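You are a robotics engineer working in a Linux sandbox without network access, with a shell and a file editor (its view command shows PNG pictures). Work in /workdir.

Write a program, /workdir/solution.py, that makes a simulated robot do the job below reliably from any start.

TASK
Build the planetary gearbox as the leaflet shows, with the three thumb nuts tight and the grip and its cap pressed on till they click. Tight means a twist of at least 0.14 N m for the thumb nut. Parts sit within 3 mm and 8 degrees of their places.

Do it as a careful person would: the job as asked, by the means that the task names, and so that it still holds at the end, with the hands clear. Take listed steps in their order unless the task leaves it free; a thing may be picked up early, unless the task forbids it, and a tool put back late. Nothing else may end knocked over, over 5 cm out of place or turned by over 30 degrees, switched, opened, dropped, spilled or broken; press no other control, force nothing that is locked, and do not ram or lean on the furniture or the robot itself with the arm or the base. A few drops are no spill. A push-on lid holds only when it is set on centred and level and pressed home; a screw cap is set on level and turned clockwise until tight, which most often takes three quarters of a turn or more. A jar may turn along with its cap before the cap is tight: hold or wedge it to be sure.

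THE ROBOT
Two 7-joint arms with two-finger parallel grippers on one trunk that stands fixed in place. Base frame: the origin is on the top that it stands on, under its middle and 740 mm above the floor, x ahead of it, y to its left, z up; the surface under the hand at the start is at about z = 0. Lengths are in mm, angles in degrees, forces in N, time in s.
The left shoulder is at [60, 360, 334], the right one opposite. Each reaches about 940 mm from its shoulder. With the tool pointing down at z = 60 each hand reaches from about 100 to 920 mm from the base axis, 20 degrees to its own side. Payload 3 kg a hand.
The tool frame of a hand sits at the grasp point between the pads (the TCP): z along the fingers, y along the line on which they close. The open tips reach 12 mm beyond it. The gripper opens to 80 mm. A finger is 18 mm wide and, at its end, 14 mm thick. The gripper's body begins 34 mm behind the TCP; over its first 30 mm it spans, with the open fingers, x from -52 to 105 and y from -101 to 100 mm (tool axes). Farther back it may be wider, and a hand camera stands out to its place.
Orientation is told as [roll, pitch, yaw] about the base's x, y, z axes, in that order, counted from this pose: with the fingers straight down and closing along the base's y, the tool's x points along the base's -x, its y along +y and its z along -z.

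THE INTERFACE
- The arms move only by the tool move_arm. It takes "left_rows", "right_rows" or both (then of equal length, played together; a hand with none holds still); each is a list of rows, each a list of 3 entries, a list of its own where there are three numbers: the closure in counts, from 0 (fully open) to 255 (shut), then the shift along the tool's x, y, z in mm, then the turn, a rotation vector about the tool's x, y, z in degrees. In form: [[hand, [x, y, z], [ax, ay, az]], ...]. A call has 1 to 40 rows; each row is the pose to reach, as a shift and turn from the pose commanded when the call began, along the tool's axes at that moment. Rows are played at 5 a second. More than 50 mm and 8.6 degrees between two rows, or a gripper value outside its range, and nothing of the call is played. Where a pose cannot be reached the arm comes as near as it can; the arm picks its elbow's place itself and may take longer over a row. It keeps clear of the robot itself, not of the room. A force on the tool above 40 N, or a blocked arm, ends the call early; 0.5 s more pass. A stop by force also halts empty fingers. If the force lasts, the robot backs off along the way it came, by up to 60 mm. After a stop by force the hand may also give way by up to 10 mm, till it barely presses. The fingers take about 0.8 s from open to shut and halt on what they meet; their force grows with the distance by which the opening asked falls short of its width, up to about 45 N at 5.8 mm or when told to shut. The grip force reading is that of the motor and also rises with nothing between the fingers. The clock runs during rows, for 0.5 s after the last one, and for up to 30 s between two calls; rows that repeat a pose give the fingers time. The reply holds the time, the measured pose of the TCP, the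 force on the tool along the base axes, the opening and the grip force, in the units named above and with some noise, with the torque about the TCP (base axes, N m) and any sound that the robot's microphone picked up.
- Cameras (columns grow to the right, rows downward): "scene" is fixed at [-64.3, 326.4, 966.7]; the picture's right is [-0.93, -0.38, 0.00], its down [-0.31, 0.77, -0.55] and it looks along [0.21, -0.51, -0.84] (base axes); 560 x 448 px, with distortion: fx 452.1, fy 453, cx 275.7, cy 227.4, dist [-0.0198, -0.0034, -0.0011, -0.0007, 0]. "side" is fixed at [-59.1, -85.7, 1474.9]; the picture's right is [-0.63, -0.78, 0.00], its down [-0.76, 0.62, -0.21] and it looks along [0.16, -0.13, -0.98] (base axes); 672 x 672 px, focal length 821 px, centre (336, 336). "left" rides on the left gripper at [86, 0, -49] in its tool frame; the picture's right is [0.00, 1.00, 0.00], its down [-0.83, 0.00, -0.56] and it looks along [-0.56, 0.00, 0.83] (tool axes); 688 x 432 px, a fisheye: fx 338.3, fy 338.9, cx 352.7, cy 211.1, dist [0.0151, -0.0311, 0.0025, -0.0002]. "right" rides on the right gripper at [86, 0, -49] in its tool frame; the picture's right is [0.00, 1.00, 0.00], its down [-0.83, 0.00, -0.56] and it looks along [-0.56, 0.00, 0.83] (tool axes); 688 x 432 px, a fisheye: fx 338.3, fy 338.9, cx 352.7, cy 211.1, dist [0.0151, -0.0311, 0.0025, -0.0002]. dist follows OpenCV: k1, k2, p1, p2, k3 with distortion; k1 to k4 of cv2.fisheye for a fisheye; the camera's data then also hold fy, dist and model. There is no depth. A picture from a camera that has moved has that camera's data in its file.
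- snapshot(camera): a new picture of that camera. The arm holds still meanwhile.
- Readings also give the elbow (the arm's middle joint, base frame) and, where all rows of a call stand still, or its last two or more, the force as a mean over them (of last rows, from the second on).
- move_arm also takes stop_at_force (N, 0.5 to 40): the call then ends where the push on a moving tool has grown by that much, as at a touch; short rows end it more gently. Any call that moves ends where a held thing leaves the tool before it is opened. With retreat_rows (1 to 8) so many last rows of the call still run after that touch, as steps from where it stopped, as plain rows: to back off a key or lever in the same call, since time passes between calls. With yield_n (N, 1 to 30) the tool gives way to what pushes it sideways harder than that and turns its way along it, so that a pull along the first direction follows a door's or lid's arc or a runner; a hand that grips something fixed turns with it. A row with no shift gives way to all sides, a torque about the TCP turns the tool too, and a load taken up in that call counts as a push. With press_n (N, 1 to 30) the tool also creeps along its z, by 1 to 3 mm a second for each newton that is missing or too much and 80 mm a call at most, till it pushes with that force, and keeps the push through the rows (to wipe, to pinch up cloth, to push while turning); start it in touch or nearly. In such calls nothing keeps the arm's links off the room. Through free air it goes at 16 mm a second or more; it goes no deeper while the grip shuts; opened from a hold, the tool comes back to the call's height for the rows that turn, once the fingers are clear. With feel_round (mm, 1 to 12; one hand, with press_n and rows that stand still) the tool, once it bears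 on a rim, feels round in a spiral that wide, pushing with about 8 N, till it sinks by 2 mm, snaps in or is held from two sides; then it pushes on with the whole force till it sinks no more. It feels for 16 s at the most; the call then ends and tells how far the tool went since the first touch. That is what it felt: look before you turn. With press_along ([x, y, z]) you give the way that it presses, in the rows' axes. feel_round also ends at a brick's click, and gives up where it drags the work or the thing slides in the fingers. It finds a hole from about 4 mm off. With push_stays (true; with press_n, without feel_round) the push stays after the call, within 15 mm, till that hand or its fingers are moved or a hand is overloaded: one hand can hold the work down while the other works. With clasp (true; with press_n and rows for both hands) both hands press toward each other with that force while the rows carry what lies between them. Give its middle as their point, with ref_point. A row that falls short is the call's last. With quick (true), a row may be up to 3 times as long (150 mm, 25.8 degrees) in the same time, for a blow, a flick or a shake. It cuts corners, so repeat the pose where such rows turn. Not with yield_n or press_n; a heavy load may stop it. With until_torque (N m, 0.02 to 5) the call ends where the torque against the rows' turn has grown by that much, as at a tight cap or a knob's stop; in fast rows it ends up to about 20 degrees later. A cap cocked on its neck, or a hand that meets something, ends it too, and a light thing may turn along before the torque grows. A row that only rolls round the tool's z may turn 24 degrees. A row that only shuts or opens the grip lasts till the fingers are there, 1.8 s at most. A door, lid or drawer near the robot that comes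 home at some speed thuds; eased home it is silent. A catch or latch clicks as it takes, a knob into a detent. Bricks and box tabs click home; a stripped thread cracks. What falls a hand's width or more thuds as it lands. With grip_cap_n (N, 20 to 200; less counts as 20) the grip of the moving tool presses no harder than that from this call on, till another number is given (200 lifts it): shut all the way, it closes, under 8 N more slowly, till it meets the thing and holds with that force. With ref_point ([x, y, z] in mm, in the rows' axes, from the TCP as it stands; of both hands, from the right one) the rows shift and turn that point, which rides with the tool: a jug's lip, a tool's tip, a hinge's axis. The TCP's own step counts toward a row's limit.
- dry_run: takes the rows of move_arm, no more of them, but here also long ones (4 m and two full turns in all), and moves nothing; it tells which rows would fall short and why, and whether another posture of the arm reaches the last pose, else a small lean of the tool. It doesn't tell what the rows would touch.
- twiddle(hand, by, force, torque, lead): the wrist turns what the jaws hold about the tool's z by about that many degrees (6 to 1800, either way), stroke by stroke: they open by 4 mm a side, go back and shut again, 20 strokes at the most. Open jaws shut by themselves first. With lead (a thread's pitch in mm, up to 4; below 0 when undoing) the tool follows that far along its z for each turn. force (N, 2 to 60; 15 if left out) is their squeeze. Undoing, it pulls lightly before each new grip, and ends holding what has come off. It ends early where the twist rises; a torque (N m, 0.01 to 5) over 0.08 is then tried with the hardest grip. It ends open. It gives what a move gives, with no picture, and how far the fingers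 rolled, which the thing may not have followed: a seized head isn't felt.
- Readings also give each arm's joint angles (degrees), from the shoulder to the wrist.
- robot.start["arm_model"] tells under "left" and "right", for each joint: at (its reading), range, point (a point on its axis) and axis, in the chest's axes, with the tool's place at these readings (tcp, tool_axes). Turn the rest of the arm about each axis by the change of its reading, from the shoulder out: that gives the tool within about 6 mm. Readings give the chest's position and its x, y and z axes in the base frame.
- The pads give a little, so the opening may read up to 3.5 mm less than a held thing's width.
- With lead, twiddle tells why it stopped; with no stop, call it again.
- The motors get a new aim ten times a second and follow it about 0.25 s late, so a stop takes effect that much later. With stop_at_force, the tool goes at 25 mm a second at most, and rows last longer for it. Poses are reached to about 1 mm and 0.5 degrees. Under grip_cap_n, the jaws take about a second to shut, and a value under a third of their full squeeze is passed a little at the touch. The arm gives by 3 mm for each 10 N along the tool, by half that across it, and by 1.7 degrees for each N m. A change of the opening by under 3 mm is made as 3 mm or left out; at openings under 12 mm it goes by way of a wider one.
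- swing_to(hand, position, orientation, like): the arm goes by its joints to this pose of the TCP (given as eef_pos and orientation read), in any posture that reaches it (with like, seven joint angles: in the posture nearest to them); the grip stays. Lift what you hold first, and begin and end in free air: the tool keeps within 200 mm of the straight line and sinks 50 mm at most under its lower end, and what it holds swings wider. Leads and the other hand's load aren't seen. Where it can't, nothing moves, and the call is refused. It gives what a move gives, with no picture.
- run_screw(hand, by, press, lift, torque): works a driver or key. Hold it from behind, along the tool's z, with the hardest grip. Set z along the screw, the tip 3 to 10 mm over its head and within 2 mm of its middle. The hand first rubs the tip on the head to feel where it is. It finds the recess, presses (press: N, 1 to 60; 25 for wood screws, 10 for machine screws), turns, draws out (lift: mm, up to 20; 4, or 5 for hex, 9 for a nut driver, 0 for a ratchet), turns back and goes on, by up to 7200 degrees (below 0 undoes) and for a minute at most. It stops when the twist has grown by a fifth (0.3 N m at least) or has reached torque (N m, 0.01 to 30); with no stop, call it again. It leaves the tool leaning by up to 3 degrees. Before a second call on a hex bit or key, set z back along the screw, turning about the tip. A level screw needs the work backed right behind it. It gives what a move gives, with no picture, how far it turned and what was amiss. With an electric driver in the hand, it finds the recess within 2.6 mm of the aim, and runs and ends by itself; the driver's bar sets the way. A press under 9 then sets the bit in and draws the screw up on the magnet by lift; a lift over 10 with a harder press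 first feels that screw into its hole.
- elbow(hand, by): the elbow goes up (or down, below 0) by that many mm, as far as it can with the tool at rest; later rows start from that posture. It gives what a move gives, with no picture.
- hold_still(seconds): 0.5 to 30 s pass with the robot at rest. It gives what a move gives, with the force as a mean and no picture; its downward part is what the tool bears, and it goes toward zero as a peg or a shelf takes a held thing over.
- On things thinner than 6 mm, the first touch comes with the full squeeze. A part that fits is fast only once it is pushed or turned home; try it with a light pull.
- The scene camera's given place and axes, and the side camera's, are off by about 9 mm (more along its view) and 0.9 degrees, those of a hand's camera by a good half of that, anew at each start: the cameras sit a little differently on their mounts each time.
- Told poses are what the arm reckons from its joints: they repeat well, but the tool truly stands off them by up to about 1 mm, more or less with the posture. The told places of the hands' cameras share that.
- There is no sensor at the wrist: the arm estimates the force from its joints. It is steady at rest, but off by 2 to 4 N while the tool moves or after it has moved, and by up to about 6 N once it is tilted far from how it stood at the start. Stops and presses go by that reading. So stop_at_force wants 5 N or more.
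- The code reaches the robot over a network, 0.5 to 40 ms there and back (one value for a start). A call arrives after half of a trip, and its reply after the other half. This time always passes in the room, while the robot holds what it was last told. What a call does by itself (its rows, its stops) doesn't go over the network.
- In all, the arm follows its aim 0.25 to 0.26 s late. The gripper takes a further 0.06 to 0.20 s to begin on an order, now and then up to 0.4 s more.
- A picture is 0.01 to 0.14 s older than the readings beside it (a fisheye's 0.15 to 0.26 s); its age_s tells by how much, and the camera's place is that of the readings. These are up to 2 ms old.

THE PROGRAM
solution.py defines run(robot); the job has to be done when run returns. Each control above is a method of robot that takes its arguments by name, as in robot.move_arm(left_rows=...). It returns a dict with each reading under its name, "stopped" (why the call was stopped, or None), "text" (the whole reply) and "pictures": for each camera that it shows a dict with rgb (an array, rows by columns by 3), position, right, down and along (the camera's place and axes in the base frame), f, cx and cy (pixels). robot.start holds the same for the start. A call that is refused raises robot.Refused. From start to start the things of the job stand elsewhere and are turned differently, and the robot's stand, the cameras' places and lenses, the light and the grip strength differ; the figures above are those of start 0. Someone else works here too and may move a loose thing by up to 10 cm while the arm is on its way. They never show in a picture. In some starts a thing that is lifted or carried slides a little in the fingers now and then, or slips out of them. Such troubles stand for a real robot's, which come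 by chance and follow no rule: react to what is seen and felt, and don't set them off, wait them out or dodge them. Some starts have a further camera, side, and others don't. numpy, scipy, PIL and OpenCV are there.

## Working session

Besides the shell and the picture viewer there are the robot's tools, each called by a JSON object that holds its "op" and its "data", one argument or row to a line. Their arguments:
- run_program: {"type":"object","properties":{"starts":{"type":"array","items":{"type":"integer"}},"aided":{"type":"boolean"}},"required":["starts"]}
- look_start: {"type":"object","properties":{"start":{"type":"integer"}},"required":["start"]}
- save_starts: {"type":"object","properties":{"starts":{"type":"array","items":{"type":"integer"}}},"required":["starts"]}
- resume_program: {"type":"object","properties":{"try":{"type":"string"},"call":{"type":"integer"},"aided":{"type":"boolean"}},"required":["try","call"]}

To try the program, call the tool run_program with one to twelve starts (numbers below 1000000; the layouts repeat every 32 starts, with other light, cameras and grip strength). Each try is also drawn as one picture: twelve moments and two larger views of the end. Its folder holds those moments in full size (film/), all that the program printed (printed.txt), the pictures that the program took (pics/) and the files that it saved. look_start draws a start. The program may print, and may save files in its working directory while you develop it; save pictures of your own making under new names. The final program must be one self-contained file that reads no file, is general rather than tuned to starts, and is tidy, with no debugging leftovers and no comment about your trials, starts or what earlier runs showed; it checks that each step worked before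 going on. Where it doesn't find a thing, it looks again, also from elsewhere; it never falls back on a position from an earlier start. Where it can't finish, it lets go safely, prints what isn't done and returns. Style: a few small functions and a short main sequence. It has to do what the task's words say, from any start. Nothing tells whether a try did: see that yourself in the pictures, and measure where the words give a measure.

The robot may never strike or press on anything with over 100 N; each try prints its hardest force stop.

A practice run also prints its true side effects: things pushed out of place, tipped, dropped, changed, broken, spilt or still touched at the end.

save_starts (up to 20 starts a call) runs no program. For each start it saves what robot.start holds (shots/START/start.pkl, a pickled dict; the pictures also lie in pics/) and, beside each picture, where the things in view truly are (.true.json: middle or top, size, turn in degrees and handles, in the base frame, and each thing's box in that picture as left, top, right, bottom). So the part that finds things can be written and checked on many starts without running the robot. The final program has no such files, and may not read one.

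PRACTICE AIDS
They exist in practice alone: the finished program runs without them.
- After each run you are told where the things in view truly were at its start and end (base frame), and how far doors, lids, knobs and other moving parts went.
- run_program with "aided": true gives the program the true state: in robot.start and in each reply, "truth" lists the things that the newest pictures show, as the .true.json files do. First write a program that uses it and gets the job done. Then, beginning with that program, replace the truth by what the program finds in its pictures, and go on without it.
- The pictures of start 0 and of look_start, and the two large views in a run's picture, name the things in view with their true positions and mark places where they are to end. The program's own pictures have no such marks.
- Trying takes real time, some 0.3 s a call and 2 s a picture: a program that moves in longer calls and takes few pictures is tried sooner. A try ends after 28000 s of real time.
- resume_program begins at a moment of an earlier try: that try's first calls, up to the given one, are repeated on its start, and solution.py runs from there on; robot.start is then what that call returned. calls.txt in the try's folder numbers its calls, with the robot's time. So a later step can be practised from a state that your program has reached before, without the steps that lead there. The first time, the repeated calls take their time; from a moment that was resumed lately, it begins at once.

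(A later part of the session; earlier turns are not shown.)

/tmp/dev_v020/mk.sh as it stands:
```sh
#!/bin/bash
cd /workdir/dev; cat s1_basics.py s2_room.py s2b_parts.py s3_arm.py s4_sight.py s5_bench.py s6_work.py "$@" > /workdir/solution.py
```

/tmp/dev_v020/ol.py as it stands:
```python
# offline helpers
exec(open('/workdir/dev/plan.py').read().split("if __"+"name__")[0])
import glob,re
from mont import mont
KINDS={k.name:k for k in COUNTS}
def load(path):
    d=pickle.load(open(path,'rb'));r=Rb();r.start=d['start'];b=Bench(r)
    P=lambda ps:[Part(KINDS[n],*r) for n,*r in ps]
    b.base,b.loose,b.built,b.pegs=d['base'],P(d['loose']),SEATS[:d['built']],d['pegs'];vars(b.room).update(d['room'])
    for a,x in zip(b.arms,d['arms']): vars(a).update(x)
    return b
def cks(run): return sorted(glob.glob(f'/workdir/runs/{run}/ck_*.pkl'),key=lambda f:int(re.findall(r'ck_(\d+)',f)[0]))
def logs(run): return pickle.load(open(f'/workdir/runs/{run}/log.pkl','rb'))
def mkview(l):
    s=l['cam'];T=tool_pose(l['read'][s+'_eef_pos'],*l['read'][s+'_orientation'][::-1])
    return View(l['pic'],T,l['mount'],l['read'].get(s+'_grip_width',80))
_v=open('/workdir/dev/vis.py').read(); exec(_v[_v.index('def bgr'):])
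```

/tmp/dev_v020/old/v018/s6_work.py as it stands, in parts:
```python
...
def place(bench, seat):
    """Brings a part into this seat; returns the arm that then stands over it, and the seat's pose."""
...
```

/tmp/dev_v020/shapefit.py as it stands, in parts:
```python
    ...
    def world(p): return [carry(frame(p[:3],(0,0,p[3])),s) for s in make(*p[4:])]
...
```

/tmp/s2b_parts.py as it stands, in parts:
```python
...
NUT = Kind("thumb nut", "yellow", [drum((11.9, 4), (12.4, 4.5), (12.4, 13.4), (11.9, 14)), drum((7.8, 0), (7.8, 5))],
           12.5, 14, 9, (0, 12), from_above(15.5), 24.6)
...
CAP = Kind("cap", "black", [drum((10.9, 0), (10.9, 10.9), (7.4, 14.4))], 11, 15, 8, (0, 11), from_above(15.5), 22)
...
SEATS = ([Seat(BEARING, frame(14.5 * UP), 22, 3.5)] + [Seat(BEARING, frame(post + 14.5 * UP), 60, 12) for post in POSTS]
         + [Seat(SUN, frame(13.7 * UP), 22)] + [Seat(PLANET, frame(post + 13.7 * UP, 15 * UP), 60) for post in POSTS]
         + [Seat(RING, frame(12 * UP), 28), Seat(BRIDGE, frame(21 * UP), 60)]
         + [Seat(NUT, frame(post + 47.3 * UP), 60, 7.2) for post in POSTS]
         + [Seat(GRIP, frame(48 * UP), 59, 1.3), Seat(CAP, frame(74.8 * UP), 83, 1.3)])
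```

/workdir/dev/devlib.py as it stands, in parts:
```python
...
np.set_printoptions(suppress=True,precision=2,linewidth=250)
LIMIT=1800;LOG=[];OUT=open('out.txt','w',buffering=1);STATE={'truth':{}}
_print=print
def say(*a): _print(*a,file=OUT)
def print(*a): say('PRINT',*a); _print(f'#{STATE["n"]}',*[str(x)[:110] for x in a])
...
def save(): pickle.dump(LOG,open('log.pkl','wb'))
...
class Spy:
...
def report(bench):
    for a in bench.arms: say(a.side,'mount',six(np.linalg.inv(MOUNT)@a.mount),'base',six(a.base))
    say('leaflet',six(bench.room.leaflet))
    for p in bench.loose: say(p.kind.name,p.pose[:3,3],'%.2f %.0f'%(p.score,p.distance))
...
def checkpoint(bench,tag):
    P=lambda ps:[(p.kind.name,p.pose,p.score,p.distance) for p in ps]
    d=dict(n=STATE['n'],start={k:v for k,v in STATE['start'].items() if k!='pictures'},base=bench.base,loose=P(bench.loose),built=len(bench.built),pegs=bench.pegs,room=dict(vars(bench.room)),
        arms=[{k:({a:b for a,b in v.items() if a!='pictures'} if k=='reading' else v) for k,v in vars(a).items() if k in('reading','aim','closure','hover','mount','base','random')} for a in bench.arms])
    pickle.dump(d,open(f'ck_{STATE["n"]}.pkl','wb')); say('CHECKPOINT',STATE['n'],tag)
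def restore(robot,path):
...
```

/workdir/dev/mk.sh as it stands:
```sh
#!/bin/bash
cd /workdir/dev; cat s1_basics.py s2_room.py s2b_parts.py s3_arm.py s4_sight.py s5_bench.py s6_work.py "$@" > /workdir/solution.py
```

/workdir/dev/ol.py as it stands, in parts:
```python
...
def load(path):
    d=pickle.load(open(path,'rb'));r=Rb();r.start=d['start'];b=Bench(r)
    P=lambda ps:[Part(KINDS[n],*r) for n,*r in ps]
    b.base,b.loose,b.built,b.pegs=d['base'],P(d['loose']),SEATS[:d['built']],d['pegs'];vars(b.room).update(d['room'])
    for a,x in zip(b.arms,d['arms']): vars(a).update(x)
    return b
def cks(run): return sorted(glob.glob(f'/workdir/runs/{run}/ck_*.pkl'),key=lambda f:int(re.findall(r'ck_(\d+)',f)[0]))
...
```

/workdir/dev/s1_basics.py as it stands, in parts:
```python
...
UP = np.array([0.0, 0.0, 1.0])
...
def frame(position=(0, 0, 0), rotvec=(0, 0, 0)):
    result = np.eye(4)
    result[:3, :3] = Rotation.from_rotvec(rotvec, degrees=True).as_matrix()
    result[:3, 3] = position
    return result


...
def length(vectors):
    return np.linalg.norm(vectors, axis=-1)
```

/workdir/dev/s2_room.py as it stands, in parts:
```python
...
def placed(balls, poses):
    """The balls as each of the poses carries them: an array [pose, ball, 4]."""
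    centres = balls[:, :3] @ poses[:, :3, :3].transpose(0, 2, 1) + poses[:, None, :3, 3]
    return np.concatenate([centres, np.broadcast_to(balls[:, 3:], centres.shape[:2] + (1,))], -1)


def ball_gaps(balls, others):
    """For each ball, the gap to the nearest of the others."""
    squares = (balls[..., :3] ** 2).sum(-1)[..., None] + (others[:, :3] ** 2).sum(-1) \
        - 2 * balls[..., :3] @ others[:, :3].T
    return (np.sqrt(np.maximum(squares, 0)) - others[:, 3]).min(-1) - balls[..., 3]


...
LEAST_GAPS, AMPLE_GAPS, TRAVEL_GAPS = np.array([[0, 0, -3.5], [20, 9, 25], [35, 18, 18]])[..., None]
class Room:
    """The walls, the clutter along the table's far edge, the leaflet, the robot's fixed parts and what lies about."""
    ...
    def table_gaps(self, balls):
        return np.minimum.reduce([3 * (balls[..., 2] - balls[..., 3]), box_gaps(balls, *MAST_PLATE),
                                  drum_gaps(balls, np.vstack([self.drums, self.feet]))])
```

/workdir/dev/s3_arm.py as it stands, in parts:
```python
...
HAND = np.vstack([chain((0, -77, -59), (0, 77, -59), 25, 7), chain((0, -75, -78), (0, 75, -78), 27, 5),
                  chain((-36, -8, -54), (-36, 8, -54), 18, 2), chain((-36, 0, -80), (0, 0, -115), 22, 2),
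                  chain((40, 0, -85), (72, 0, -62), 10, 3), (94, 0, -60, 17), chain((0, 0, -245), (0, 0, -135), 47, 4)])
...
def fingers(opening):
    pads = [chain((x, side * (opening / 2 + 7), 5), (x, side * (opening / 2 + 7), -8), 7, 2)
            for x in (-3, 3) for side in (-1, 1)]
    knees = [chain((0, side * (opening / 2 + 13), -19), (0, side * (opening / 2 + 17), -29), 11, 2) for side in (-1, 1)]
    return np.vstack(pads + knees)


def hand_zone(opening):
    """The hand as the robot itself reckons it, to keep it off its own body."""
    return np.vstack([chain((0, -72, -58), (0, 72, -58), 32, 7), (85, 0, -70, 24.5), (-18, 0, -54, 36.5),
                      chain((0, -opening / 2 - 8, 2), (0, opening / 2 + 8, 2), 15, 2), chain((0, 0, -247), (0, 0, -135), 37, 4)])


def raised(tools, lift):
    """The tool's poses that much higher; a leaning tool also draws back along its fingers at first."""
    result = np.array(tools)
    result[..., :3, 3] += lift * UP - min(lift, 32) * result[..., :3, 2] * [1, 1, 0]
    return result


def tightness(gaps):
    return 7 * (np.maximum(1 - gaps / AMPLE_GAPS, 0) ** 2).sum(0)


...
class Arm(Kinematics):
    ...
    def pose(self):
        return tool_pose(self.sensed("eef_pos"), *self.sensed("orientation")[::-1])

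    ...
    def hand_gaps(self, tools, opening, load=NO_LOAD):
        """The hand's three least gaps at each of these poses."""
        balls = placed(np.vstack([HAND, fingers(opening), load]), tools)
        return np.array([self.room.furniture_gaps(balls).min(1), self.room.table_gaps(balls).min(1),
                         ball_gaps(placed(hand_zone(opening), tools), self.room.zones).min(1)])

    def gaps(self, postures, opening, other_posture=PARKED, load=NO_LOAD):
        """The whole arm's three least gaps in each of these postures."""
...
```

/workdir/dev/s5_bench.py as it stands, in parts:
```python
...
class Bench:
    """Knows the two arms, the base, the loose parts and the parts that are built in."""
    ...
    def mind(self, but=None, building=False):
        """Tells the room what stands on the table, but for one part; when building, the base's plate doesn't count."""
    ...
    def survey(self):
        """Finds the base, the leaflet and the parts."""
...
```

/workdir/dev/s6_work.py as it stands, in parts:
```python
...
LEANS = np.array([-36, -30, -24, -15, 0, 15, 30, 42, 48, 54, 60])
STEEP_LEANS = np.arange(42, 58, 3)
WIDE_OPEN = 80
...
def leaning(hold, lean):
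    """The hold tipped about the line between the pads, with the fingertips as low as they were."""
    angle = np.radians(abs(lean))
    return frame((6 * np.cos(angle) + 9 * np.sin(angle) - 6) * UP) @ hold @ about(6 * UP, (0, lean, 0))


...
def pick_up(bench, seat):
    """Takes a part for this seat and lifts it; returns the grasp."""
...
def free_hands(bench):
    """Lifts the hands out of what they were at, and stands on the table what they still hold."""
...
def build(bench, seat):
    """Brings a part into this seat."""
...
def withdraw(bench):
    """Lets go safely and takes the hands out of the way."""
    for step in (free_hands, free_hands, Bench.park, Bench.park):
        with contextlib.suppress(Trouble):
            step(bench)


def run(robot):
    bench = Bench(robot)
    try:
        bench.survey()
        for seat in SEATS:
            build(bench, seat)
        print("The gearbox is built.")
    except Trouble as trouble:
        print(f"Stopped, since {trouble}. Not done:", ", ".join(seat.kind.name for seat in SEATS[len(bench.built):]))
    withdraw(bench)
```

```bash
cd /workdir/dev; cat > t39.py <<'E'
exec(open('/workdir/dev/ol.py').read())
def study(b,part,tag):
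    b.mind(but=part);a=b.arms[0];kind=part.kind;print(tag,part.place,b.pegs)
    for y in (-26.5,26.5):
      for dz in (0,1.5):
        op=80;P=[(lean,yaw) for lean in list(range(-39,-20,3))+list(range(39,61,3)) for yaw in range(0,360,2)]
        G=np.array([frame(part.pose[:3,3]+dz*UP,yaw*UP)@leaning(kind.holds[0],lean)@frame((0,y,0)) for lean,yaw in P]);P=np.array(P)
        g0=a.hand_gaps(G,op);keep=(g0>[[0],[-4],[-6]]).all(0);G,P,g0=G[keep],P[keep],g0[:,keep]
        if not len(G): continue
        g=np.min([a.hand_gaps(raised(G,l),op) for l in (0,8,15,25,40,55,70)],0)
        s=np.minimum(g[1],g[2]+2);o=np.argsort(-s)[:5]
        print('  y',y,dz,(g>LEAST_GAPS).all(0).sum(),[(tuple(P[i].tolist()),g0[1:,i].round(1).tolist(),g[1:,i].round(1).tolist()) for i in o])
    g=G[o[0]];B=placed(np.vstack([HAND,fingers(80)]),g[None]);t=b.room.table_gaps(B)[0];k=t.argmin();print(np.vstack([HAND,fingers(80)])[k],B[0,k],t[k])
    B=placed(hand_zone(80),g[None]);t=ball_gaps(B,b.room.zones)[0];print(t)
b=load(cks('021_start144')[-1]);b.room.zones=Room([a.shoulder for a in b.arms]).zones;study(b,[p for p in b.loose if p.kind is CAP][0],'144')
b=world(16);b.loose=[p for p in b.loose if p.kind is CAP];study(b,b.loose[0],16)
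E
python3 t39.py
```

```text
144 [ 171.2 -367.2] [array([ 252.9, -412.1]), array([ 252. , -379.1]), array([ 252. , -342.5]), array([ 254.3, -448.1])]
  y -26.5 0 11 [((-30, 148), [1.4, -1.0], [1.4, -1.0]), ((-30, 146), [0.8, -1.5], [0.8, -1.5]), ((-30, 150), [2.3, -1.5], [2.3, -1.5]), ((-33, 154), [0.4, 0.2], [0.4, 0.2]), ((-30, 152), [3.5, -2.0], [3.5, -2.0])]
  y -26.5 1.5 16 [((-33, 154), [1.4, 0.2], [1.4, 0.2]), ((-30, 148), [2.8, -0.9], [2.8, -0.9]), ((-33, 156), [1.0, -0.3], [1.0, -0.3]), ((-33, 158), [0.8, -0.9], [0.8, -0.9]), ((-30, 150), [3.6, -1.4], [3.6, -1.4])]
  y 26.5 0 18 [((-33, 194), [1.8, 0.7], [1.8, 0.7]), ((-33, 196), [1.8, 1.2], [1.8, 1.2]), ((-33, 198), [1.8, 1.7], [1.8, 1.7]), ((-33, 192), [1.4, 0.2], [1.4, 0.2]), ((-30, 198), [5.9, -0.9], [5.9, -0.9])]
  y 26.5 1.5 23 [((-33, 196), [4.5, 1.3], [4.5, 1.3]), ((-33, 198), [3.1, 1.8], [3.1, 1.8]), ((-33, 194), [3.3, 0.8], [3.3, 0.8]), ((-33, 192), [2.3, 0.3], [2.3, 0.3]), ((-33, 200), [1.8, 1.3], [1.8, 1.3])]
[ 94.   0. -60.  17.] [ 288.8 -361.    19.1   17. ] 4.465315177193553
[  4.4   5.9  11.5  20.8  33.2  48.   64.7 103.6   1.3   3.1  50.5 130.9 102.2  76.2  54.2]
16 [ 172. -368.] [array([ 252., -343.]), array([ 252., -379.]), array([ 253., -415.]), array([ 253., -451.])]
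  y -26.5 0 21 [((-30, 148), [1.8, -0.2], [1.8, -0.2]), ((-30, 150), [2.9, -0.7], [2.9, -0.7]), ((-33, 154), [1.2, 1.0], [1.2, 1.0]), ((-30, 146), [1.1, -0.2], [1.1, -0.2]), ((-30, 152), [4.4, -1.2], [4.4, -1.2])]
  y -26.5 1.5 23 [((-33, 154), [2.2, 1.0], [2.2, 1.0]), ((-30, 148), [3.2, -0.1], [3.2, -0.1]), ((-30, 146), [2.5, -0.2], [2.5, -0.2]), ((-33, 156), [1.8, 0.5], [1.8, 0.5]), ((-33, 158), [1.5, -0.1], [1.5, -0.1])]
  y 26.5 0 30 [((-30, 198), [6.5, 0.1], [6.5, 0.1]), ((-33, 194), [1.8, 1.8], [1.8, 1.8]), ((-33, 198), [1.8, 2.8], [1.8, 2.8]), ((-33, 196), [1.8, 2.3], [1.8, 2.3]), ((-33, 192), [1.8, 1.3], [1.8, 1.3])]
  y 26.5 1.5 32 [((-33, 196), [4.7, 2.4], [4.7, 2.4]), ((-33, 198), [3.8, 2.8], [3.8, 2.8]), ((-33, 194), [3.7, 1.9], [3.7, 1.9]), ((-33, 192), [2.8, 1.4], [2.8, 1.4]), ((-33, 200), [2.5, 1.7], [2.5, 1.7])]
[ 94.   0. -60.  17.] [ 289.6 -361.8   19.1   17. ] 4.748608134886979
[  4.9   6.6  12.4  21.9  34.4  49.3  66.  104.5   2.4   3.7  51.7 131.6 103.   77.1  55.1]
```

```bash
cd /workdir/dev; python3 - <<'E'
def sub(f,a,b):
    s=open(f).read();assert s.count(a)==1,(f,a,s.count(a));open(f,'w').write(s.replace(a,b))
sub('s6_work.py','STEEP_LEANS = np.arange(42, 58, 3)','STEEP_LEANS = np.array([-33, -30, -27, 42, 45, 48, 51, 54])')
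sub('s3_arm.py','''    return 7 * (np.maximum(1 - gaps / AMPLE_GAPS, 0) ** 2).sum(0)
''','''    """The cost of having only these gaps."""
    return 7 * (np.maximum(1 - gaps / AMPLE_GAPS, 0) ** 2).sum(0) + 2 * np.maximum(3 - gaps[2], 0)
''')
E
(python3 plan.py 16 17 19 > plan3a.txt 2>&1 & python3 plan.py 31 7 21 10 > plan3b.txt 2>&1; wait); cat plan3a.txt plan3b.txt
cat > e20.py <<'E'
def run(robot):
    bench=Bench(Spy(robot))
    try:
        bench.survey();report(bench)
        cramped=lambda p:min(length(p.place-a.shoulder[:2]) for a in bench.arms)
        part=min([p for p in bench.loose if p.kind in(NUT,CAP)],key=cramped)
        if abs(part.place[0]-172)<10:
            for seat in SEATS[:4]: build(bench,seat)
        checkpoint(bench,'cramped')
        others=[p for p in bench.loose if p.kind is part.kind and p is not part]
        for p in others: p.kind=copy.copy(p.kind)
        seat=[s for s in SEATS if s.kind is part.kind][0]
        for k in range(4):
            try:
                free_hands(bench);g=pick_up(bench,seat);print('picked',g.suits)
                if g.suits: break
            except Trouble as t: print(t)
    except Trouble as trouble: print(f'Stopped, since {trouble}.')
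    except Exception: print('CRASH');say(traceback.format_exc())
    finally: save()
    try: withdraw(bench)
    finally: save()
E
./mk.sh devlib.py e20.py
```

```text
16 l1 l0 l1 r1(L30) r0 r0 l0 r0(L0) l0 l0 l0 r0 l5F r0(L48) l1(L-33W)<cap 172,-368 gaps 192,2,3> 15s
17 r0 l0 r0 l0 r0 l0 l0 l2 r0 l0 l0 r0 l1 r0(L48) r0 13s
19 l1 l0 l1(L42) l0<bear 182,-252 gaps 269,5,6> r1 r0 l0 l0 r0 r0 r0 l0(L54) r1(L42) l0 r6F 24s
31 l0 l0 l0 l1<bear 215,-325 gaps 184,5,2> l0 l0 l0 r0(L30) r0 l0(L30) r0 l0 l0(L54) r0 r1(L48W)<cap 18,-256 gaps 366,8,3> 16s
7 l0 l0 l0 l0 r0 l0 r0 r0 r1 l0 l0 l0 l1(L54W) l0 l0 15s
21 l0 l0 r0 l0 r0 l0 l0 l1(L30) r0 l0 l0<thum 548,321 gaps 2,11,225> l5F l0(L54W) r0 l0 15s
10 l0 l0 l0 l0 r0 r0 r0 l1 r0 r0 l0 r0 l0 l0 l0(L42W) 15s
```

{"op": "run_program", "data": {
  "starts": [144,159,135,149],
  "aided": true
}}

```text
start 144: the program ran to its end; ended at 2082 s after 1638 calls; force stops 0; side effects: none; picture: runs/028_start144/film.png
truly, at the start (base frame, mm): skate bearing middle [252.0, -343.0, 19.0], turned -89.0 degrees; skate bearing middle [252.0, -379.0, 19.0], turned -89.0 degrees; skate bearing middle [253.0, -415.0, 19.0], turned -89.0 degrees; skate bearing middle [253.0, -451.0, 19.0], turned -89.0 degrees; sun gear middle [387.0, -490.0, 23.0], turned 58.0 degrees; planet gear middle [455.0, -392.0, 12.0], turned 59.0 degrees; planet gear middle [474.0, -487.0, 12.0], turned 156.0 degrees; planet gear middle [193.0, -208.0, 12.0], turned 53.0 degrees; ring gear middle [184.0, -59.0, 8.0], turned 17.0 degrees; three-armed bridge middle [385.0, 10.0, 13.0], turned -124.0 degrees; thumb nut middle [289.0, 168.0, 7.0], turned -35.0 degrees; thumb nut middle [156.0, 146.0, 7.0], turned 149.0 degrees; thumb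 nut middle [374.0, 187.0, 7.0], turned -143.0 degrees; hand grip middle [54.0, -510.0, 18.0], turned -113.0 degrees; centre cap middle [172.0, -368.0, 8.0], turned 114.0 degrees; gearbox leaflet middle [630.0, -234.0, 133.0], turned -89.0 degrees
truly, at the end (base frame, mm): skate bearing middle [382.0, -200.0, 18.0], turned 8.0 degrees; skate bearing middle [319.0, -163.0, 18.0], turned -5.0 degrees; skate bearing middle [340.0, -200.0, 18.0], turned -91.0 degrees; skate bearing middle [319.0, -236.0, 18.0], turned -59.0 degrees; sun gear middle [387.0, -490.0, 23.0], turned 58.0 degrees; planet gear middle [455.0, -392.0, 12.0], turned 59.0 degrees; planet gear middle [474.0, -487.0, 12.0], turned 156.0 degrees; planet gear middle [193.0, -208.0, 12.0], turned 53.0 degrees; ring gear middle [184.0, -59.0, 8.0], turned 17.0 degrees; three-armed bridge middle [385.0, 10.0, 13.0], turned -124.0 degrees; thumb nut middle [289.0, 168.0, 7.0], turned -35.0 degrees; thumb nut middle [156.0, 146.0, 7.0], turned 149.0 degrees; thumb nut middle [374.0, 187.0, 7.0], turned -143.0 degrees; hand grip middle [54.0, -510.0, 18.0], turned -113.0 degrees; centre cap middle [172.0, -368.0, 8.0], turned 114.0 degrees
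#605 no cap is to be seen
#933 no cap is to be seen
#1241 no cap is to be seen
#1576 no cap is to be seen

start 159: the program ran to its end; ended at 221 s after 195 calls; force stops 0; side effects: none; picture: runs/028_start159/film.png
truly, at the start (base frame, mm): skate bearing middle [219.0, -217.0, 19.0], turned -92.0 degrees; skate bearing middle [218.0, -253.0, 19.0], turned -92.0 degrees; skate bearing middle [217.0, -289.0, 19.0], turned -92.0 degrees; skate bearing middle [215.0, -325.0, 19.0], turned -92.0 degrees; sun gear middle [314.0, -159.0, 23.0], turned -161.0 degrees; planet gear middle [117.0, -107.0, 12.0], turned -107.0 degrees; planet gear middle [300.0, -254.0, 12.0], turned 117.0 degrees; planet gear middle [275.0, -436.0, 12.0], turned -38.0 degrees; ring gear middle [252.0, 179.0, 8.0], turned 71.0 degrees; three-armed bridge middle [311.0, 439.0, 13.0], turned -7.0 degrees; thumb nut middle [276.0, 313.0, 7.0], turned 51.0 degrees; thumb nut middle [119.0, 239.0, 7.0], turned 123.0 degrees; thumb nut middle [453.0, 235.0, 7.0], turned -100.0 degrees; hand grip middle [433.0, -39.0, 18.0], turned 89.0 degrees; centre cap middle [18.0, -256.0, 8.0], turned 120.0 degrees; printed pot middle [610.0, -470.0, 35.0], turned -90.0 degrees
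truly, at the end (base frame, mm): skate bearing middle [219.0, -217.0, 19.0], turned -92.0 degrees; skate bearing middle [218.0, -253.0, 19.0], turned -92.0 degrees; skate bearing middle [217.0, -289.0, 19.0], turned -92.0 degrees; skate bearing middle [215.0, -325.0, 19.0], turned -92.0 degrees; sun gear middle [314.0, -159.0, 23.0], turned -161.0 degrees; planet gear middle [117.0, -107.0, 12.0], turned -107.0 degrees; planet gear middle [300.0, -254.0, 12.0], turned 117.0 degrees; planet gear middle [275.0, -436.0, 12.0], turned -38.0 degrees; ring gear middle [252.0, 179.0, 8.0], turned 71.0 degrees; three-armed bridge middle [311.0, 439.0, 13.0], turned -7.0 degrees; thumb nut middle [276.0, 313.0, 7.0], turned 51.0 degrees; thumb nut middle [119.0, 239.0, 7.0], turned 123.0 degrees; thumb nut middle [453.0, 235.0, 7.0], turned -100.0 degrees; hand grip middle [433.0, -39.0, 18.0], turned 89.0 degrees; centre cap middle [441.0, -380.0, 8.0], turned 34.0 degrees
#136 picked False
#185 picked True

start 135: the program ran to its end; ended at 208 s after 181 calls; force stops 0; side effects: none; picture: runs/028_start135/film.png
truly, at the start (base frame, mm): skate bearing middle [177.0, -68.0, 19.0], turned -74.0 degrees; skate bearing middle [187.0, -102.0, 19.0], turned -74.0 degrees; skate bearing middle [197.0, -137.0, 19.0], turned -74.0 degrees; skate bearing middle [207.0, -171.0, 19.0], turned -74.0 degrees; sun gear middle [218.0, 12.0, 23.0], turned -122.0 degrees; planet gear middle [353.0, -108.0, 12.0], turned 178.0 degrees; planet gear middle [453.0, -236.0, 12.0], turned 147.0 degrees; planet gear middle [352.0, -23.0, 12.0], turned -136.0 degrees; ring gear middle [213.0, 345.0, 8.0], turned -14.0 degrees; three-armed bridge middle [429.0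, 225.0, 13.0], turned -16.0 degrees; thumb nut middle [57.0, 467.0, 7.0], turned 18.0 degrees; thumb nut middle [434.0, 522.0, 7.0], turned -180.0 degrees; thumb nut middle [425.0, 423.0, 7.0], turned -86.0 degrees; hand grip middle [264.0, -277.0, 18.0], turned -165.0 degrees; centre cap middle [276.0, -157.0, 8.0], turned 80.0 degrees; gearbox leaflet middle [634.0, 100.0, 133.0], turned -90.0 degrees
truly, at the end (base frame, mm): skate bearing middle [177.0, -68.0, 19.0], turned -74.0 degrees; skate bearing middle [187.0, -102.0, 19.0], turned -74.0 degrees; skate bearing middle [197.0, -137.0, 19.0], turned -74.0 degrees; skate bearing middle [207.0, -171.0, 19.0], turned -74.0 degrees; sun gear middle [218.0, 12.0, 23.0], turned -122.0 degrees; planet gear middle [353.0, -108.0, 12.0], turned 178.0 degrees; planet gear middle [453.0, -236.0, 12.0], turned 147.0 degrees; planet gear middle [352.0, -23.0, 12.0], turned -136.0 degrees; ring gear middle [213.0, 345.0, 8.0], turned -14.0 degrees; three-armed bridge middle [429.0, 225.0, 13.0], turned -16.0 degrees; thumb nut middle [274.0, -68.0, 7.0], turned -4.0 degrees; thumb nut middle [434.0, 522.0, 7.0], turned -180.0 degrees; thumb nut middle [425.0, 423.0, 7.0], turned -86.0 degrees; hand grip middle [264.0, -277.0, 18.0], turned -165.0 degrees; centre cap middle [276.0, -157.0, 8.0], turned 80.0 degrees
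#126 picked False
#170 picked True

start 149: the program ran to its end; ended at 236 s after 210 calls; force stops 0; side effects: none; picture: runs/028_start149/film.png
truly, at the start (base frame, mm): skate bearing middle [245.0, -26.0, 19.0], turned -61.0 degrees; skate bearing middle [263.0, -57.0, 19.0], turned -61.0 degrees; skate bearing middle [280.0, -89.0, 19.0], turned -61.0 degrees; skate bearing middle [297.0, -121.0, 19.0], turned -61.0 degrees; sun gear middle [173.0, 118.0, 23.0], turned 12.0 degrees; planet gear middle [95.0, 42.0, 12.0], turned -65.0 degrees; planet gear middle [190.0, -221.0, 12.0], turned 127.0 degrees; planet gear middle [458.0, -97.0, 12.0], turned -1.0 degrees; ring gear middle [274.0, 319.0, 8.0], turned 59.0 degrees; three-armed bridge middle [457.0, 270.0, 13.0], turned -80.0 degrees; thumb nut middle [298.0, 514.0, 7.0], turned 17.0 degrees; thumb nut middle [111.0, 461.0, 7.0], turned -2.0 degrees; thumb nut middle [548.0, 321.0, 7.0], turned 175.0 degrees; hand grip middle [399.0, -202.0, 18.0], turned 140.0 degrees; centre cap middle [452.0, 117.0, 8.0], turned 100.0 degrees; printed pot middle [660.0, -320.0, 35.0], turned -90.0 degrees
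truly, at the end (base frame, mm): skate bearing middle [245.0, -26.0, 19.0], turned -61.0 degrees; skate bearing middle [263.0, -57.0, 19.0], turned -61.0 degrees; skate bearing middle [280.0, -89.0, 19.0], turned -61.0 degrees; skate bearing middle [297.0, -121.0, 19.0], turned -61.0 degrees; sun gear middle [173.0, 118.0, 23.0], turned 12.0 degrees; planet gear middle [95.0, 42.0, 12.0], turned -65.0 degrees; planet gear middle [190.0, -221.0, 12.0], turned 127.0 degrees; planet gear middle [458.0, -97.0, 12.0], turned -1.0 degrees; ring gear middle [274.0, 319.0, 8.0], turned 59.0 degrees; three-armed bridge middle [457.0, 270.0, 13.0], turned -80.0 degrees; thumb nut middle [298.0, 514.0, 7.0], turned 17.0 degrees; thumb nut middle [369.0, -67.0, 7.0], turned -45.0 degrees; thumb nut middle [548.0, 321.0, 7.0], turned 175.0 degrees; hand grip middle [399.0, -202.0, 18.0], turned 140.0 degrees; centre cap middle [452.0, 117.0, 8.0], turned 100.0 degrees
#126 picked False
#164 the thumb nut is not between the fingers
#199 picked True
```

```bash
cd /workdir/dev
R=../runs/028_start144/out.txt; n=$(grep -n "cramped" $R | cut -d: -f1); grep -A22 "^leaflet" $R | head -18; tail -n +$n $R | grep -v swing | head -50 | cut -c1-220; grep EXAMINE $R | head -40 | cut -c1-200
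```

```text
leaflet [ 536.05 -231.76    0.      0.      0.      1.  ]
thumb nut [156.09 145.51   0.  ] 0.92 299
sun gear [ 386.54 -489.39    0.  ] 0.95 427
planet gear [ 473.74 -487.14    0.  ] 0.95 433
cap [ 171.35 -368.06    0.  ] 0.96 425
grip [  52.55 -509.52    0.  ] 1.00 398
planet gear [ 454.04 -391.46    0.  ] 0.94 380
bearing [ 253.62 -415.15   15.  ] 0.63 330
bearing [ 253.91 -450.82   15.  ] 0.73 315
bearing [ 252.   -377.31   15.  ] 0.71 347
bearing [ 250.63 -341.3    15.  ] 0.81 367
ring gear [182.56 -57.22   0.  ] 0.98 293
planet gear [ 192.57 -206.37    0.  ] 0.95 309
bridge [375.39  15.47   0.  ] 0.95 388
thumb nut [372.83 187.51   0.  ] 0.91 333
thumb nut [287.05 167.69   0.  ] 0.79 351
PLAN bearing [ 253.62 -415.15   15.  ] 0.63 left cost 3.9 lean 0 open 34 suits True
#118 l move_ grip t119.0 [305.3, 461.9, 317.8] [22.6, 30.6, 42.3] F [1.4, -1.6, -1.3] Mz -0.07 w 33.7 
CHECKPOINT 301 cramped
#305 picture 53 close_ups q [ 63  13   1 126   0  41   4]
#307 l move_ close_ups t374.4 [265.6, -316.1, 100.0] [0.0, 0.3, -30.0] F [1.2, 0.0, -0.6] Mz 0.05 w 30.1 
#310 picture 54 close_ups q [71 44  3 88 -2 48 44]
#312 l move_ close_ups t384.1 [266.0, -314.4, 159.3] [0.3, 0.1, -75.0] F [-0.1, 0.9, 0.3] Mz -0.08 w 30.1 
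#314 l move_ close_ups t392.6 [263.0, -317.1, 99.8] [-0.2, 0.2, -119.9] F [-0.2, 1.4, -0.4] Mz 0.07 w 30.1 
#317 picture 55 close_ups q [ 54  47  24  87 -22  51 -34]
#322 picture 56 close_ups q [  59   45   17   88  -17   49 -127]
   fit examine cap at [ 260.07 -330.01    7.64] yaw -104.5 tilt [-2.89 55.59] moved [ 1.02 -1.95  1.48] in tool [ 5.19 14.9  92.12] share [0.23 0.14 0.11]
   fit examine cap at [ 259.02 -317.32   10.36] yaw -102.9 tilt [ -0.38 -54.11] moved [ 2.53 -3.82 -1.9 ] in tool [-2.04  4.41 89.42] share [0.25 0.21 0.3 ]
   fit examine cap at [ 258.63 -323.77   15.  ] yaw -96.8 tilt [-0.  0.] moved [ 0.86 -2.99  0.  ] in tool [ 0.84 10.18 84.77] share [0.26 0.11 0.07]
   fit examine cap at [ 259.28 -324.67    0.  ] yaw -92.1 tilt [0. 0.] moved [ 1.51 -3.89  0.  ] in tool [ 1.83 10.7  99.77] share [0.22 0.21 0.14]
EXAMINE cap [ 259.28 -324.67    7.5 ] tilt 0 score 0.19 low 0.0 TRUE []
#326 picture 57 close_ups q [ 54  23   3 110  -2  47 -92]
#328 l move_ close_ups t411.5 [273.0, -349.4, 100.4] [0.0, 0.3, -120.1] F [0.1, 0.5, -0.5] Mz 0.02 w 30.1 
#331 picture 58 close_ups q [ 69  51   6  76  -6  54 -44]
#333 l move_ close_ups t421.2 [276.2, -345.9, 142.8] [0.2, 0.2, -74.7] F [1.7, 0.1, -0.1] Mz 0.02 w 30.1 
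#337 picture 59 close_ups q [73 51  0 76  0 54 43]
#344 picture 60 close_ups q [  60   51   18   77  -17   54 -128]
   fit examine cap at [ 253.84 -342.3    13.26] yaw -106.7 tilt [ 4.63 -1.3 ] moved [-0.42 -0.74  2.63] in tool [-18.24   5.76  86.65] share [0.06 0.14 0.35]
   fit examine cap at [ 253.48 -338.01   25.91] yaw -110.4 tilt [ -2.65 -11.05] moved [-2.26  3.97 -0.64] in tool [-20.71   2.25  74.  ] share [0.14 0.13 0.22]
   fit examine cap at [ 252.22 -341.79   15.  ] yaw -115.0 tilt [-0.  0.] moved [-2.78 -0.01  0.  ] in tool [-19.91   6.13  84.91] share [0.06 0.09 0.13]
   fit examine cap at [ 254.38 -343.02    0.  ] yaw -109.6 tilt [0. 0.] moved [-0.62 -1.25  0.  ] in tool [-17.42   6.1   99.91] share [0.   0.17 0.13]
EXAMINE cap [ 254.38 -343.02    7.5 ] tilt 0 score 0.10 low 0.0 TRUE []
#346 l move_ close_ups t441.6 [263.4, -321.3, 109.3] [-1.3, 2.2, -152.6] F [1.5, -0.3, -0.4] Mz 0.08 w 30.1 
#348 l move_ close_ups t450.2 [263.7, -294.2, 128.0] [1.9, 3.1, -92.9] F [-0.2, 0.5, 0.3] Mz 0.0 w 30.1 
#353 picture 61 close_ups q [ 86  26 -18 108  11  48  93]
#356 l move_ close_ups t465.7 [252.5, -281.6, 181.6] [0.5, 0.3, -61.0] F [-0.6, -0.3, 0.2] Mz -0.07 w 30.1 
#358 l move_ close_ups t474.2 [245.6, -304.5, 141.0] [-0.5, 0.1, -105.1] F [0.3, -0.3, -0.4] Mz -0.02 w 30.1 
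#360 l move_ close_ups t482.8 [236.8, -324.4, 99.4] [0.1, 0.2, -150.1] F [0.8, 0.7, -1.5] Mz 0.0 w 30.1 
#363 picture 62 close_ups q [ 47  51  36  86 -35  54 -56]
#366 l move_ close_ups t493.7 [264.2, -300.4, 156.1] [2.8, 4.5, -89.2] F [-0.4, 0.2, -0.6] Mz -0.01 w 30.1 
#368 l move_ close_ups t502.2 [235.0, -326.2, 191.2] [1.2, -2.0, -33.2] F [1.0, -0.1, -0.2] Mz 0.03 w 30.1 
#369 dry left hand would fall short: row 18, 19, 20, 21, 22, 23, 24, 25, 26, 27, 28, 29, 30, 31, 32 (row 18: the arm would meet the robot's body; short by 5.0 mm and 0.0 degrees; another posture of the arm rea
#373 picture 63 close_ups q [51 55 24 74  3 63 65]
#376 l move_ close_ups t516.0 [236.4, -324.8, 100.0] [-0.2, 0.2, -149.9] F [0.7, -0.4, 0.1] Mz -0.01 w 30.1 
#379 picture 64 close_ups q [ 48  51  36  86 -34  54 -56]
   fit examine cap at [ 264.51 -334.53   36.27] yaw -58.4 tilt [-52.27 -16.06] moved [ 0.83 -0.84 -8.65] in tool [19.04 22.81 63.71] share [0.16 0.13 0.15]
   fit examine cap at [ 249.79 -337.53   32.33] yaw -75.3 tilt [ 50.52 -12.24] moved [-0.39 -0.58 -4.66] in tool [ 4.8  18.01 67.62] share [0.06 0.11 0.06]
   fit examine cap at [ 259.87 -337.54   15.  ] yaw -54.0 tilt [-0. -0.] moved [ 2.94 -2.22  0.  ] in tool [13.44 23.14 84.97] share [0.01 0.14 0.01]
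   fit examine cap at [ 261.53 -339.28    0.  ] yaw -54.6 tilt [0. 0.] moved [ 4.6  -3.96  0.  ] in tool [13.95 25.54 99.96] share [0.02 0.15 0.  ]
EXAMINE cap [ 261.53 -339.28    7.5 ] tilt 0 score 0.06 low 0.0 TRUE []
#385 picture 65 outlook q [ 20 -10   1 128   3  96   6]
#389 picture 66 outlook q [ 57  10   5 113  23  90  23]
#394 picture 67 outlook q [-34 -11   0 134  -7  98  -2]
#399 picture 68 close_ups q [70 41  1 93  0 46 11]
#404 picture 69 close_ups q [ 71  41  -1  93   1  45 -80]
#410 picture 70 close_ups q [ 84  42 -16  93  15  46  92]
   fit examine cap at [ 278.08 -287.03   10.56] yaw -153.7 tilt [53.74 13.93] moved [0. 0. 0.] in tool [10.26  7.88 89.81] share [0. 0. 0.]
   fit examine cap at [ 293.09 -283.14   14.51] yaw -153.7 tilt [-53.74 -13.93] moved [0. 0. 0.] in tool [-4.65  3.73 85.77] share [0. 0. 0.]
EXAMINE bearing [466.63 124.46   3.5 ] tilt 0 score 0.92 low 0.0 TRUE [('skate bearing', [466.0, 125.0, 4.0], 0)]
EXAMINE cap [ 259.28 -324.67    7.5 ] tilt 0 score 0.19 low 0.0 TRUE []
EXAMINE cap [ 254.38 -343.02    7.5 ] tilt 0 score 0.10 low 0.0 TRUE []
EXAMINE cap [ 261.53 -339.28    7.5 ] tilt 0 score 0.06 low 0.0 TRUE []
EXAMINE cap [ 285.59 -285.08    7.5 ] tilt 180 score 0.00 low 0.6 TRUE []
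EXAMINE cap [ 115.37 -267.41    7.5 ] tilt 180 score 0.00 low 0.6 TRUE []
EXAMINE cap [ 209.94 -236.52    7.5 ] tilt 0 score 0.08 low 0.0 TRUE [('planet gear', [193.0, -208.0, 12.0], 0)]
EXAMINE cap [352.64   6.33   7.5 ] tilt 0 score 0.15 low 0.0 TRUE [('three-armed bridge', [385.0, 10.0, 13.0], 0)]
EXAMINE cap [411.32  -9.14   7.5 ] tilt 180 score 0.20 low 0.6 TRUE [('three-armed bridge', [385.0, 10.0, 13.0], 0)]
EXAMINE cap [542.1  224.61   7.5 ] tilt 0 score 0.19 low 0.0 TRUE []
EXAMINE cap [ 52.26  61.5  154.24] tilt 163 score 0.32 low 145.5 TRUE []
EXAMINE cap [143.71 408.24   7.5 ] tilt 180 score 0.00 low 0.6 TRUE []
EXAMINE cap [ 155.59 -289.07    7.5 ] tilt 180 score 0.15 low 0.6 TRUE []
EXAMINE cap [384.65  57.33   7.5 ] tilt 0 score 0.16 low 0.0 TRUE []
EXAMINE cap [ 243.42 -337.12    7.5 ] tilt 0 score 0.14 low 0.0 TRUE []
EXAMINE cap [ 240.11 -341.4     7.5 ] tilt 0 score 0.12 low 0.0 TRUE []
EXAMINE cap [ 282.48 -273.17   -5.18] tilt 87 score 0.23 low -16.5 TRUE []
EXAMINE cap [ 247.45 -353.21    7.5 ] tilt 180 score 0.08 low 0.6 TRUE [('bearing holder', [253.0, -396.0, 10.0], 0)]
EXAMINE cap [ 113.62 -267.32    7.5 ] tilt 180 score 0.00 low 0.6 TRUE []
EXAMINE cap [ 210.08 -230.76    7.5 ] tilt 180 score 0.07 low 0.6 TRUE [('planet gear', [193.0, -208.0, 12.0], 0)]
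EXAMINE cap [411.37  -9.3    7.5 ] tilt 180 score 0.20 low 0.6 TRUE [('three-armed bridge', [385.0, 10.0, 13.0], 0)]
EXAMINE cap [541.79 223.26   7.5 ] tilt 0 score 0.17 low 0.0 TRUE []
EXAMINE cap [ 52.49  61.62 154.28] tilt 162 score 0.30 low 145.5 TRUE []
EXAMINE cap [574.06 330.48   7.5 ] tilt 0 score 0.04 low 0.0 TRUE []
EXAMINE cap [373.33  19.02   7.5 ] tilt 180 score 0.10 low 0.6 TRUE [('three-armed bridge', [385.0, 10.0, 13.0], 0)]
EXAMINE cap [ 155.25 -290.89    7.5 ] tilt 180 score 0.14 low 0.6 TRUE []
EXAMINE cap [345.89   1.8    7.5 ] tilt 180 score 0.05 low 0.6 TRUE [('three-armed bridge', [385.0, 10.0, 13.0], 0)]
EXAMINE cap [382.05  53.84   7.5 ] tilt 0 score 0.18 low 0.0 TRUE [('three-armed bridge', [385.0, 10.0, 13.0], 0)]
EXAMINE cap [ 255.82 -327.44    7.5 ] tilt 0 score 0.13 low 0.0 TRUE []
EXAMINE cap [ 242.6 -341.7    7.5] tilt 0 score 0.09 low 0.0 TRUE []
EXAMINE cap [411.43  -3.4    7.5 ] tilt 0 score 0.19 low 0.0 TRUE [('three-armed bridge', [385.0, 10.0, 13.0], 0)]
EXAMINE cap [ 247.78 -353.45    7.5 ] tilt 180 score 0.08 low 0.6 TRUE [('bearing holder', [253.0, -396.0, 10.0], 0)]
EXAMINE cap [ 115.37 -268.74    7.5 ] tilt 180 score 0.00 low 0.6 TRUE []
EXAMINE cap [ 210.18 -235.8     7.5 ] tilt 0 score 0.06 low 0.0 TRUE [('planet gear', [193.0, -208.0, 12.0], 0)]
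EXAMINE cap [354.78   7.09   7.5 ] tilt 0 score 0.14 low 0.0 TRUE [('three-armed bridge', [385.0, 10.0, 13.0], 0)]
EXAMINE cap [580.4  266.92   7.5 ] tilt 180 score 0.00 low 0.6 TRUE [('notebook', [620.0, 280.0, 7.0], 0)]
EXAMINE cap [ 52.22  62.36 154.37] tilt 162 score 0.32 low 145.5 TRUE []
EXAMINE cap [574.51 332.88   7.5 ] tilt 0 score 0.05 low 0.0 TRUE []
EXAMINE cap [ 150.14 -290.68    7.5 ] tilt 180 score 0.00 low 0.6 TRUE []
EXAMINE cap [385.5  57.7   7.5] tilt 0 score 0.15 low 0.0 TRUE []
```

```bash
cd /workdir/dev; cat > e21.py <<'E'
def run(robot):
    bench=restore(robot,'/workdir/runs/028_start144/ck_301.pkl')
    try:
        for k in range(3):
            try:
                free_hands(bench);g=pick_up(bench,SEATS[-1]);print('picked',g.suits)
                if g.suits: break
            except Trouble as t: print(t)
    except Exception: print('CRASH');say(traceback.format_exc())
    finally: save()
    try: withdraw(bench)
    finally: save()
E
./mk.sh devlib.py e21.py; sed -i 's/^LIMIT=1800/LIMIT=600/' ../solution.py; sed -n 299,303p ../runs/028_start144/calls.txt | cut -c1-150
```

```text
299 361.2 s dry_run
300 362.2 s hold_still
301 362.2 s snapshot
302 364.3 s swing_to
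303 364.3 s dry_run
```

{"op": "resume_program", "data": {
  "try": "028_start144",
  "call": 301,
  "aided": true
}}

```text
start 144: the program ran to its end; ended at 459 s after 75 calls; force stops 0; side effects: none; picture: runs/029_start144/film.png
truly, at the start (base frame, mm): skate bearing middle [252.0, -343.0, 19.0], turned -89.0 degrees; skate bearing middle [252.0, -379.0, 19.0], turned -89.0 degrees; skate bearing middle [253.0, -415.0, 19.0], turned -89.0 degrees; skate bearing middle [253.0, -451.0, 19.0], turned -89.0 degrees; sun gear middle [387.0, -490.0, 23.0], turned 58.0 degrees; planet gear middle [455.0, -392.0, 12.0], turned 59.0 degrees; planet gear middle [474.0, -487.0, 12.0], turned 156.0 degrees; planet gear middle [193.0, -208.0, 12.0], turned 53.0 degrees; ring gear middle [184.0, -59.0, 8.0], turned 17.0 degrees; three-armed bridge middle [385.0, 10.0, 13.0], turned -124.0 degrees; thumb nut middle [289.0, 168.0, 7.0], turned -35.0 degrees; thumb nut middle [156.0, 146.0, 7.0], turned 149.0 degrees; thumb nut middle [374.0, 187.0, 7.0], turned -143.0 degrees; hand grip middle [54.0, -510.0, 18.0], turned -113.0 degrees; centre cap middle [172.0, -368.0, 8.0], turned 114.0 degrees; gearbox leaflet middle [630.0, -234.0, 133.0], turned -89.0 degrees
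truly, at the end (base frame, mm): skate bearing middle [384.0, -202.0, 60.0], turned 8.0 degrees; skate bearing middle [319.0, -164.0, 18.0], turned -15.0 degrees; skate bearing middle [340.0, -200.0, 18.0], turned -90.0 degrees; skate bearing middle [320.0, -237.0, 60.0], turned -53.0 degrees; sun gear middle [387.0, -490.0, 23.0], turned 58.0 degrees; planet gear middle [455.0, -392.0, 12.0], turned 59.0 degrees; planet gear middle [474.0, -487.0, 12.0], turned 156.0 degrees; planet gear middle [193.0, -208.0, 12.0], turned 53.0 degrees; ring gear middle [184.0, -59.0, 8.0], turned 17.0 degrees; three-armed bridge middle [385.0, 10.0, 13.0], turned -124.0 degrees; thumb nut middle [289.0, 168.0, 7.0], turned -35.0 degrees; thumb nut middle [156.0, 146.0, 7.0], turned 149.0 degrees; thumb nut middle [374.0, 187.0, 7.0], turned -143.0 degrees; hand grip middle [54.0, -510.0, 18.0], turned -113.0 degrees; centre cap middle [438.0, 273.0, 11.0], turned 78.0 degrees
#316 picked False
#368 picked True
```

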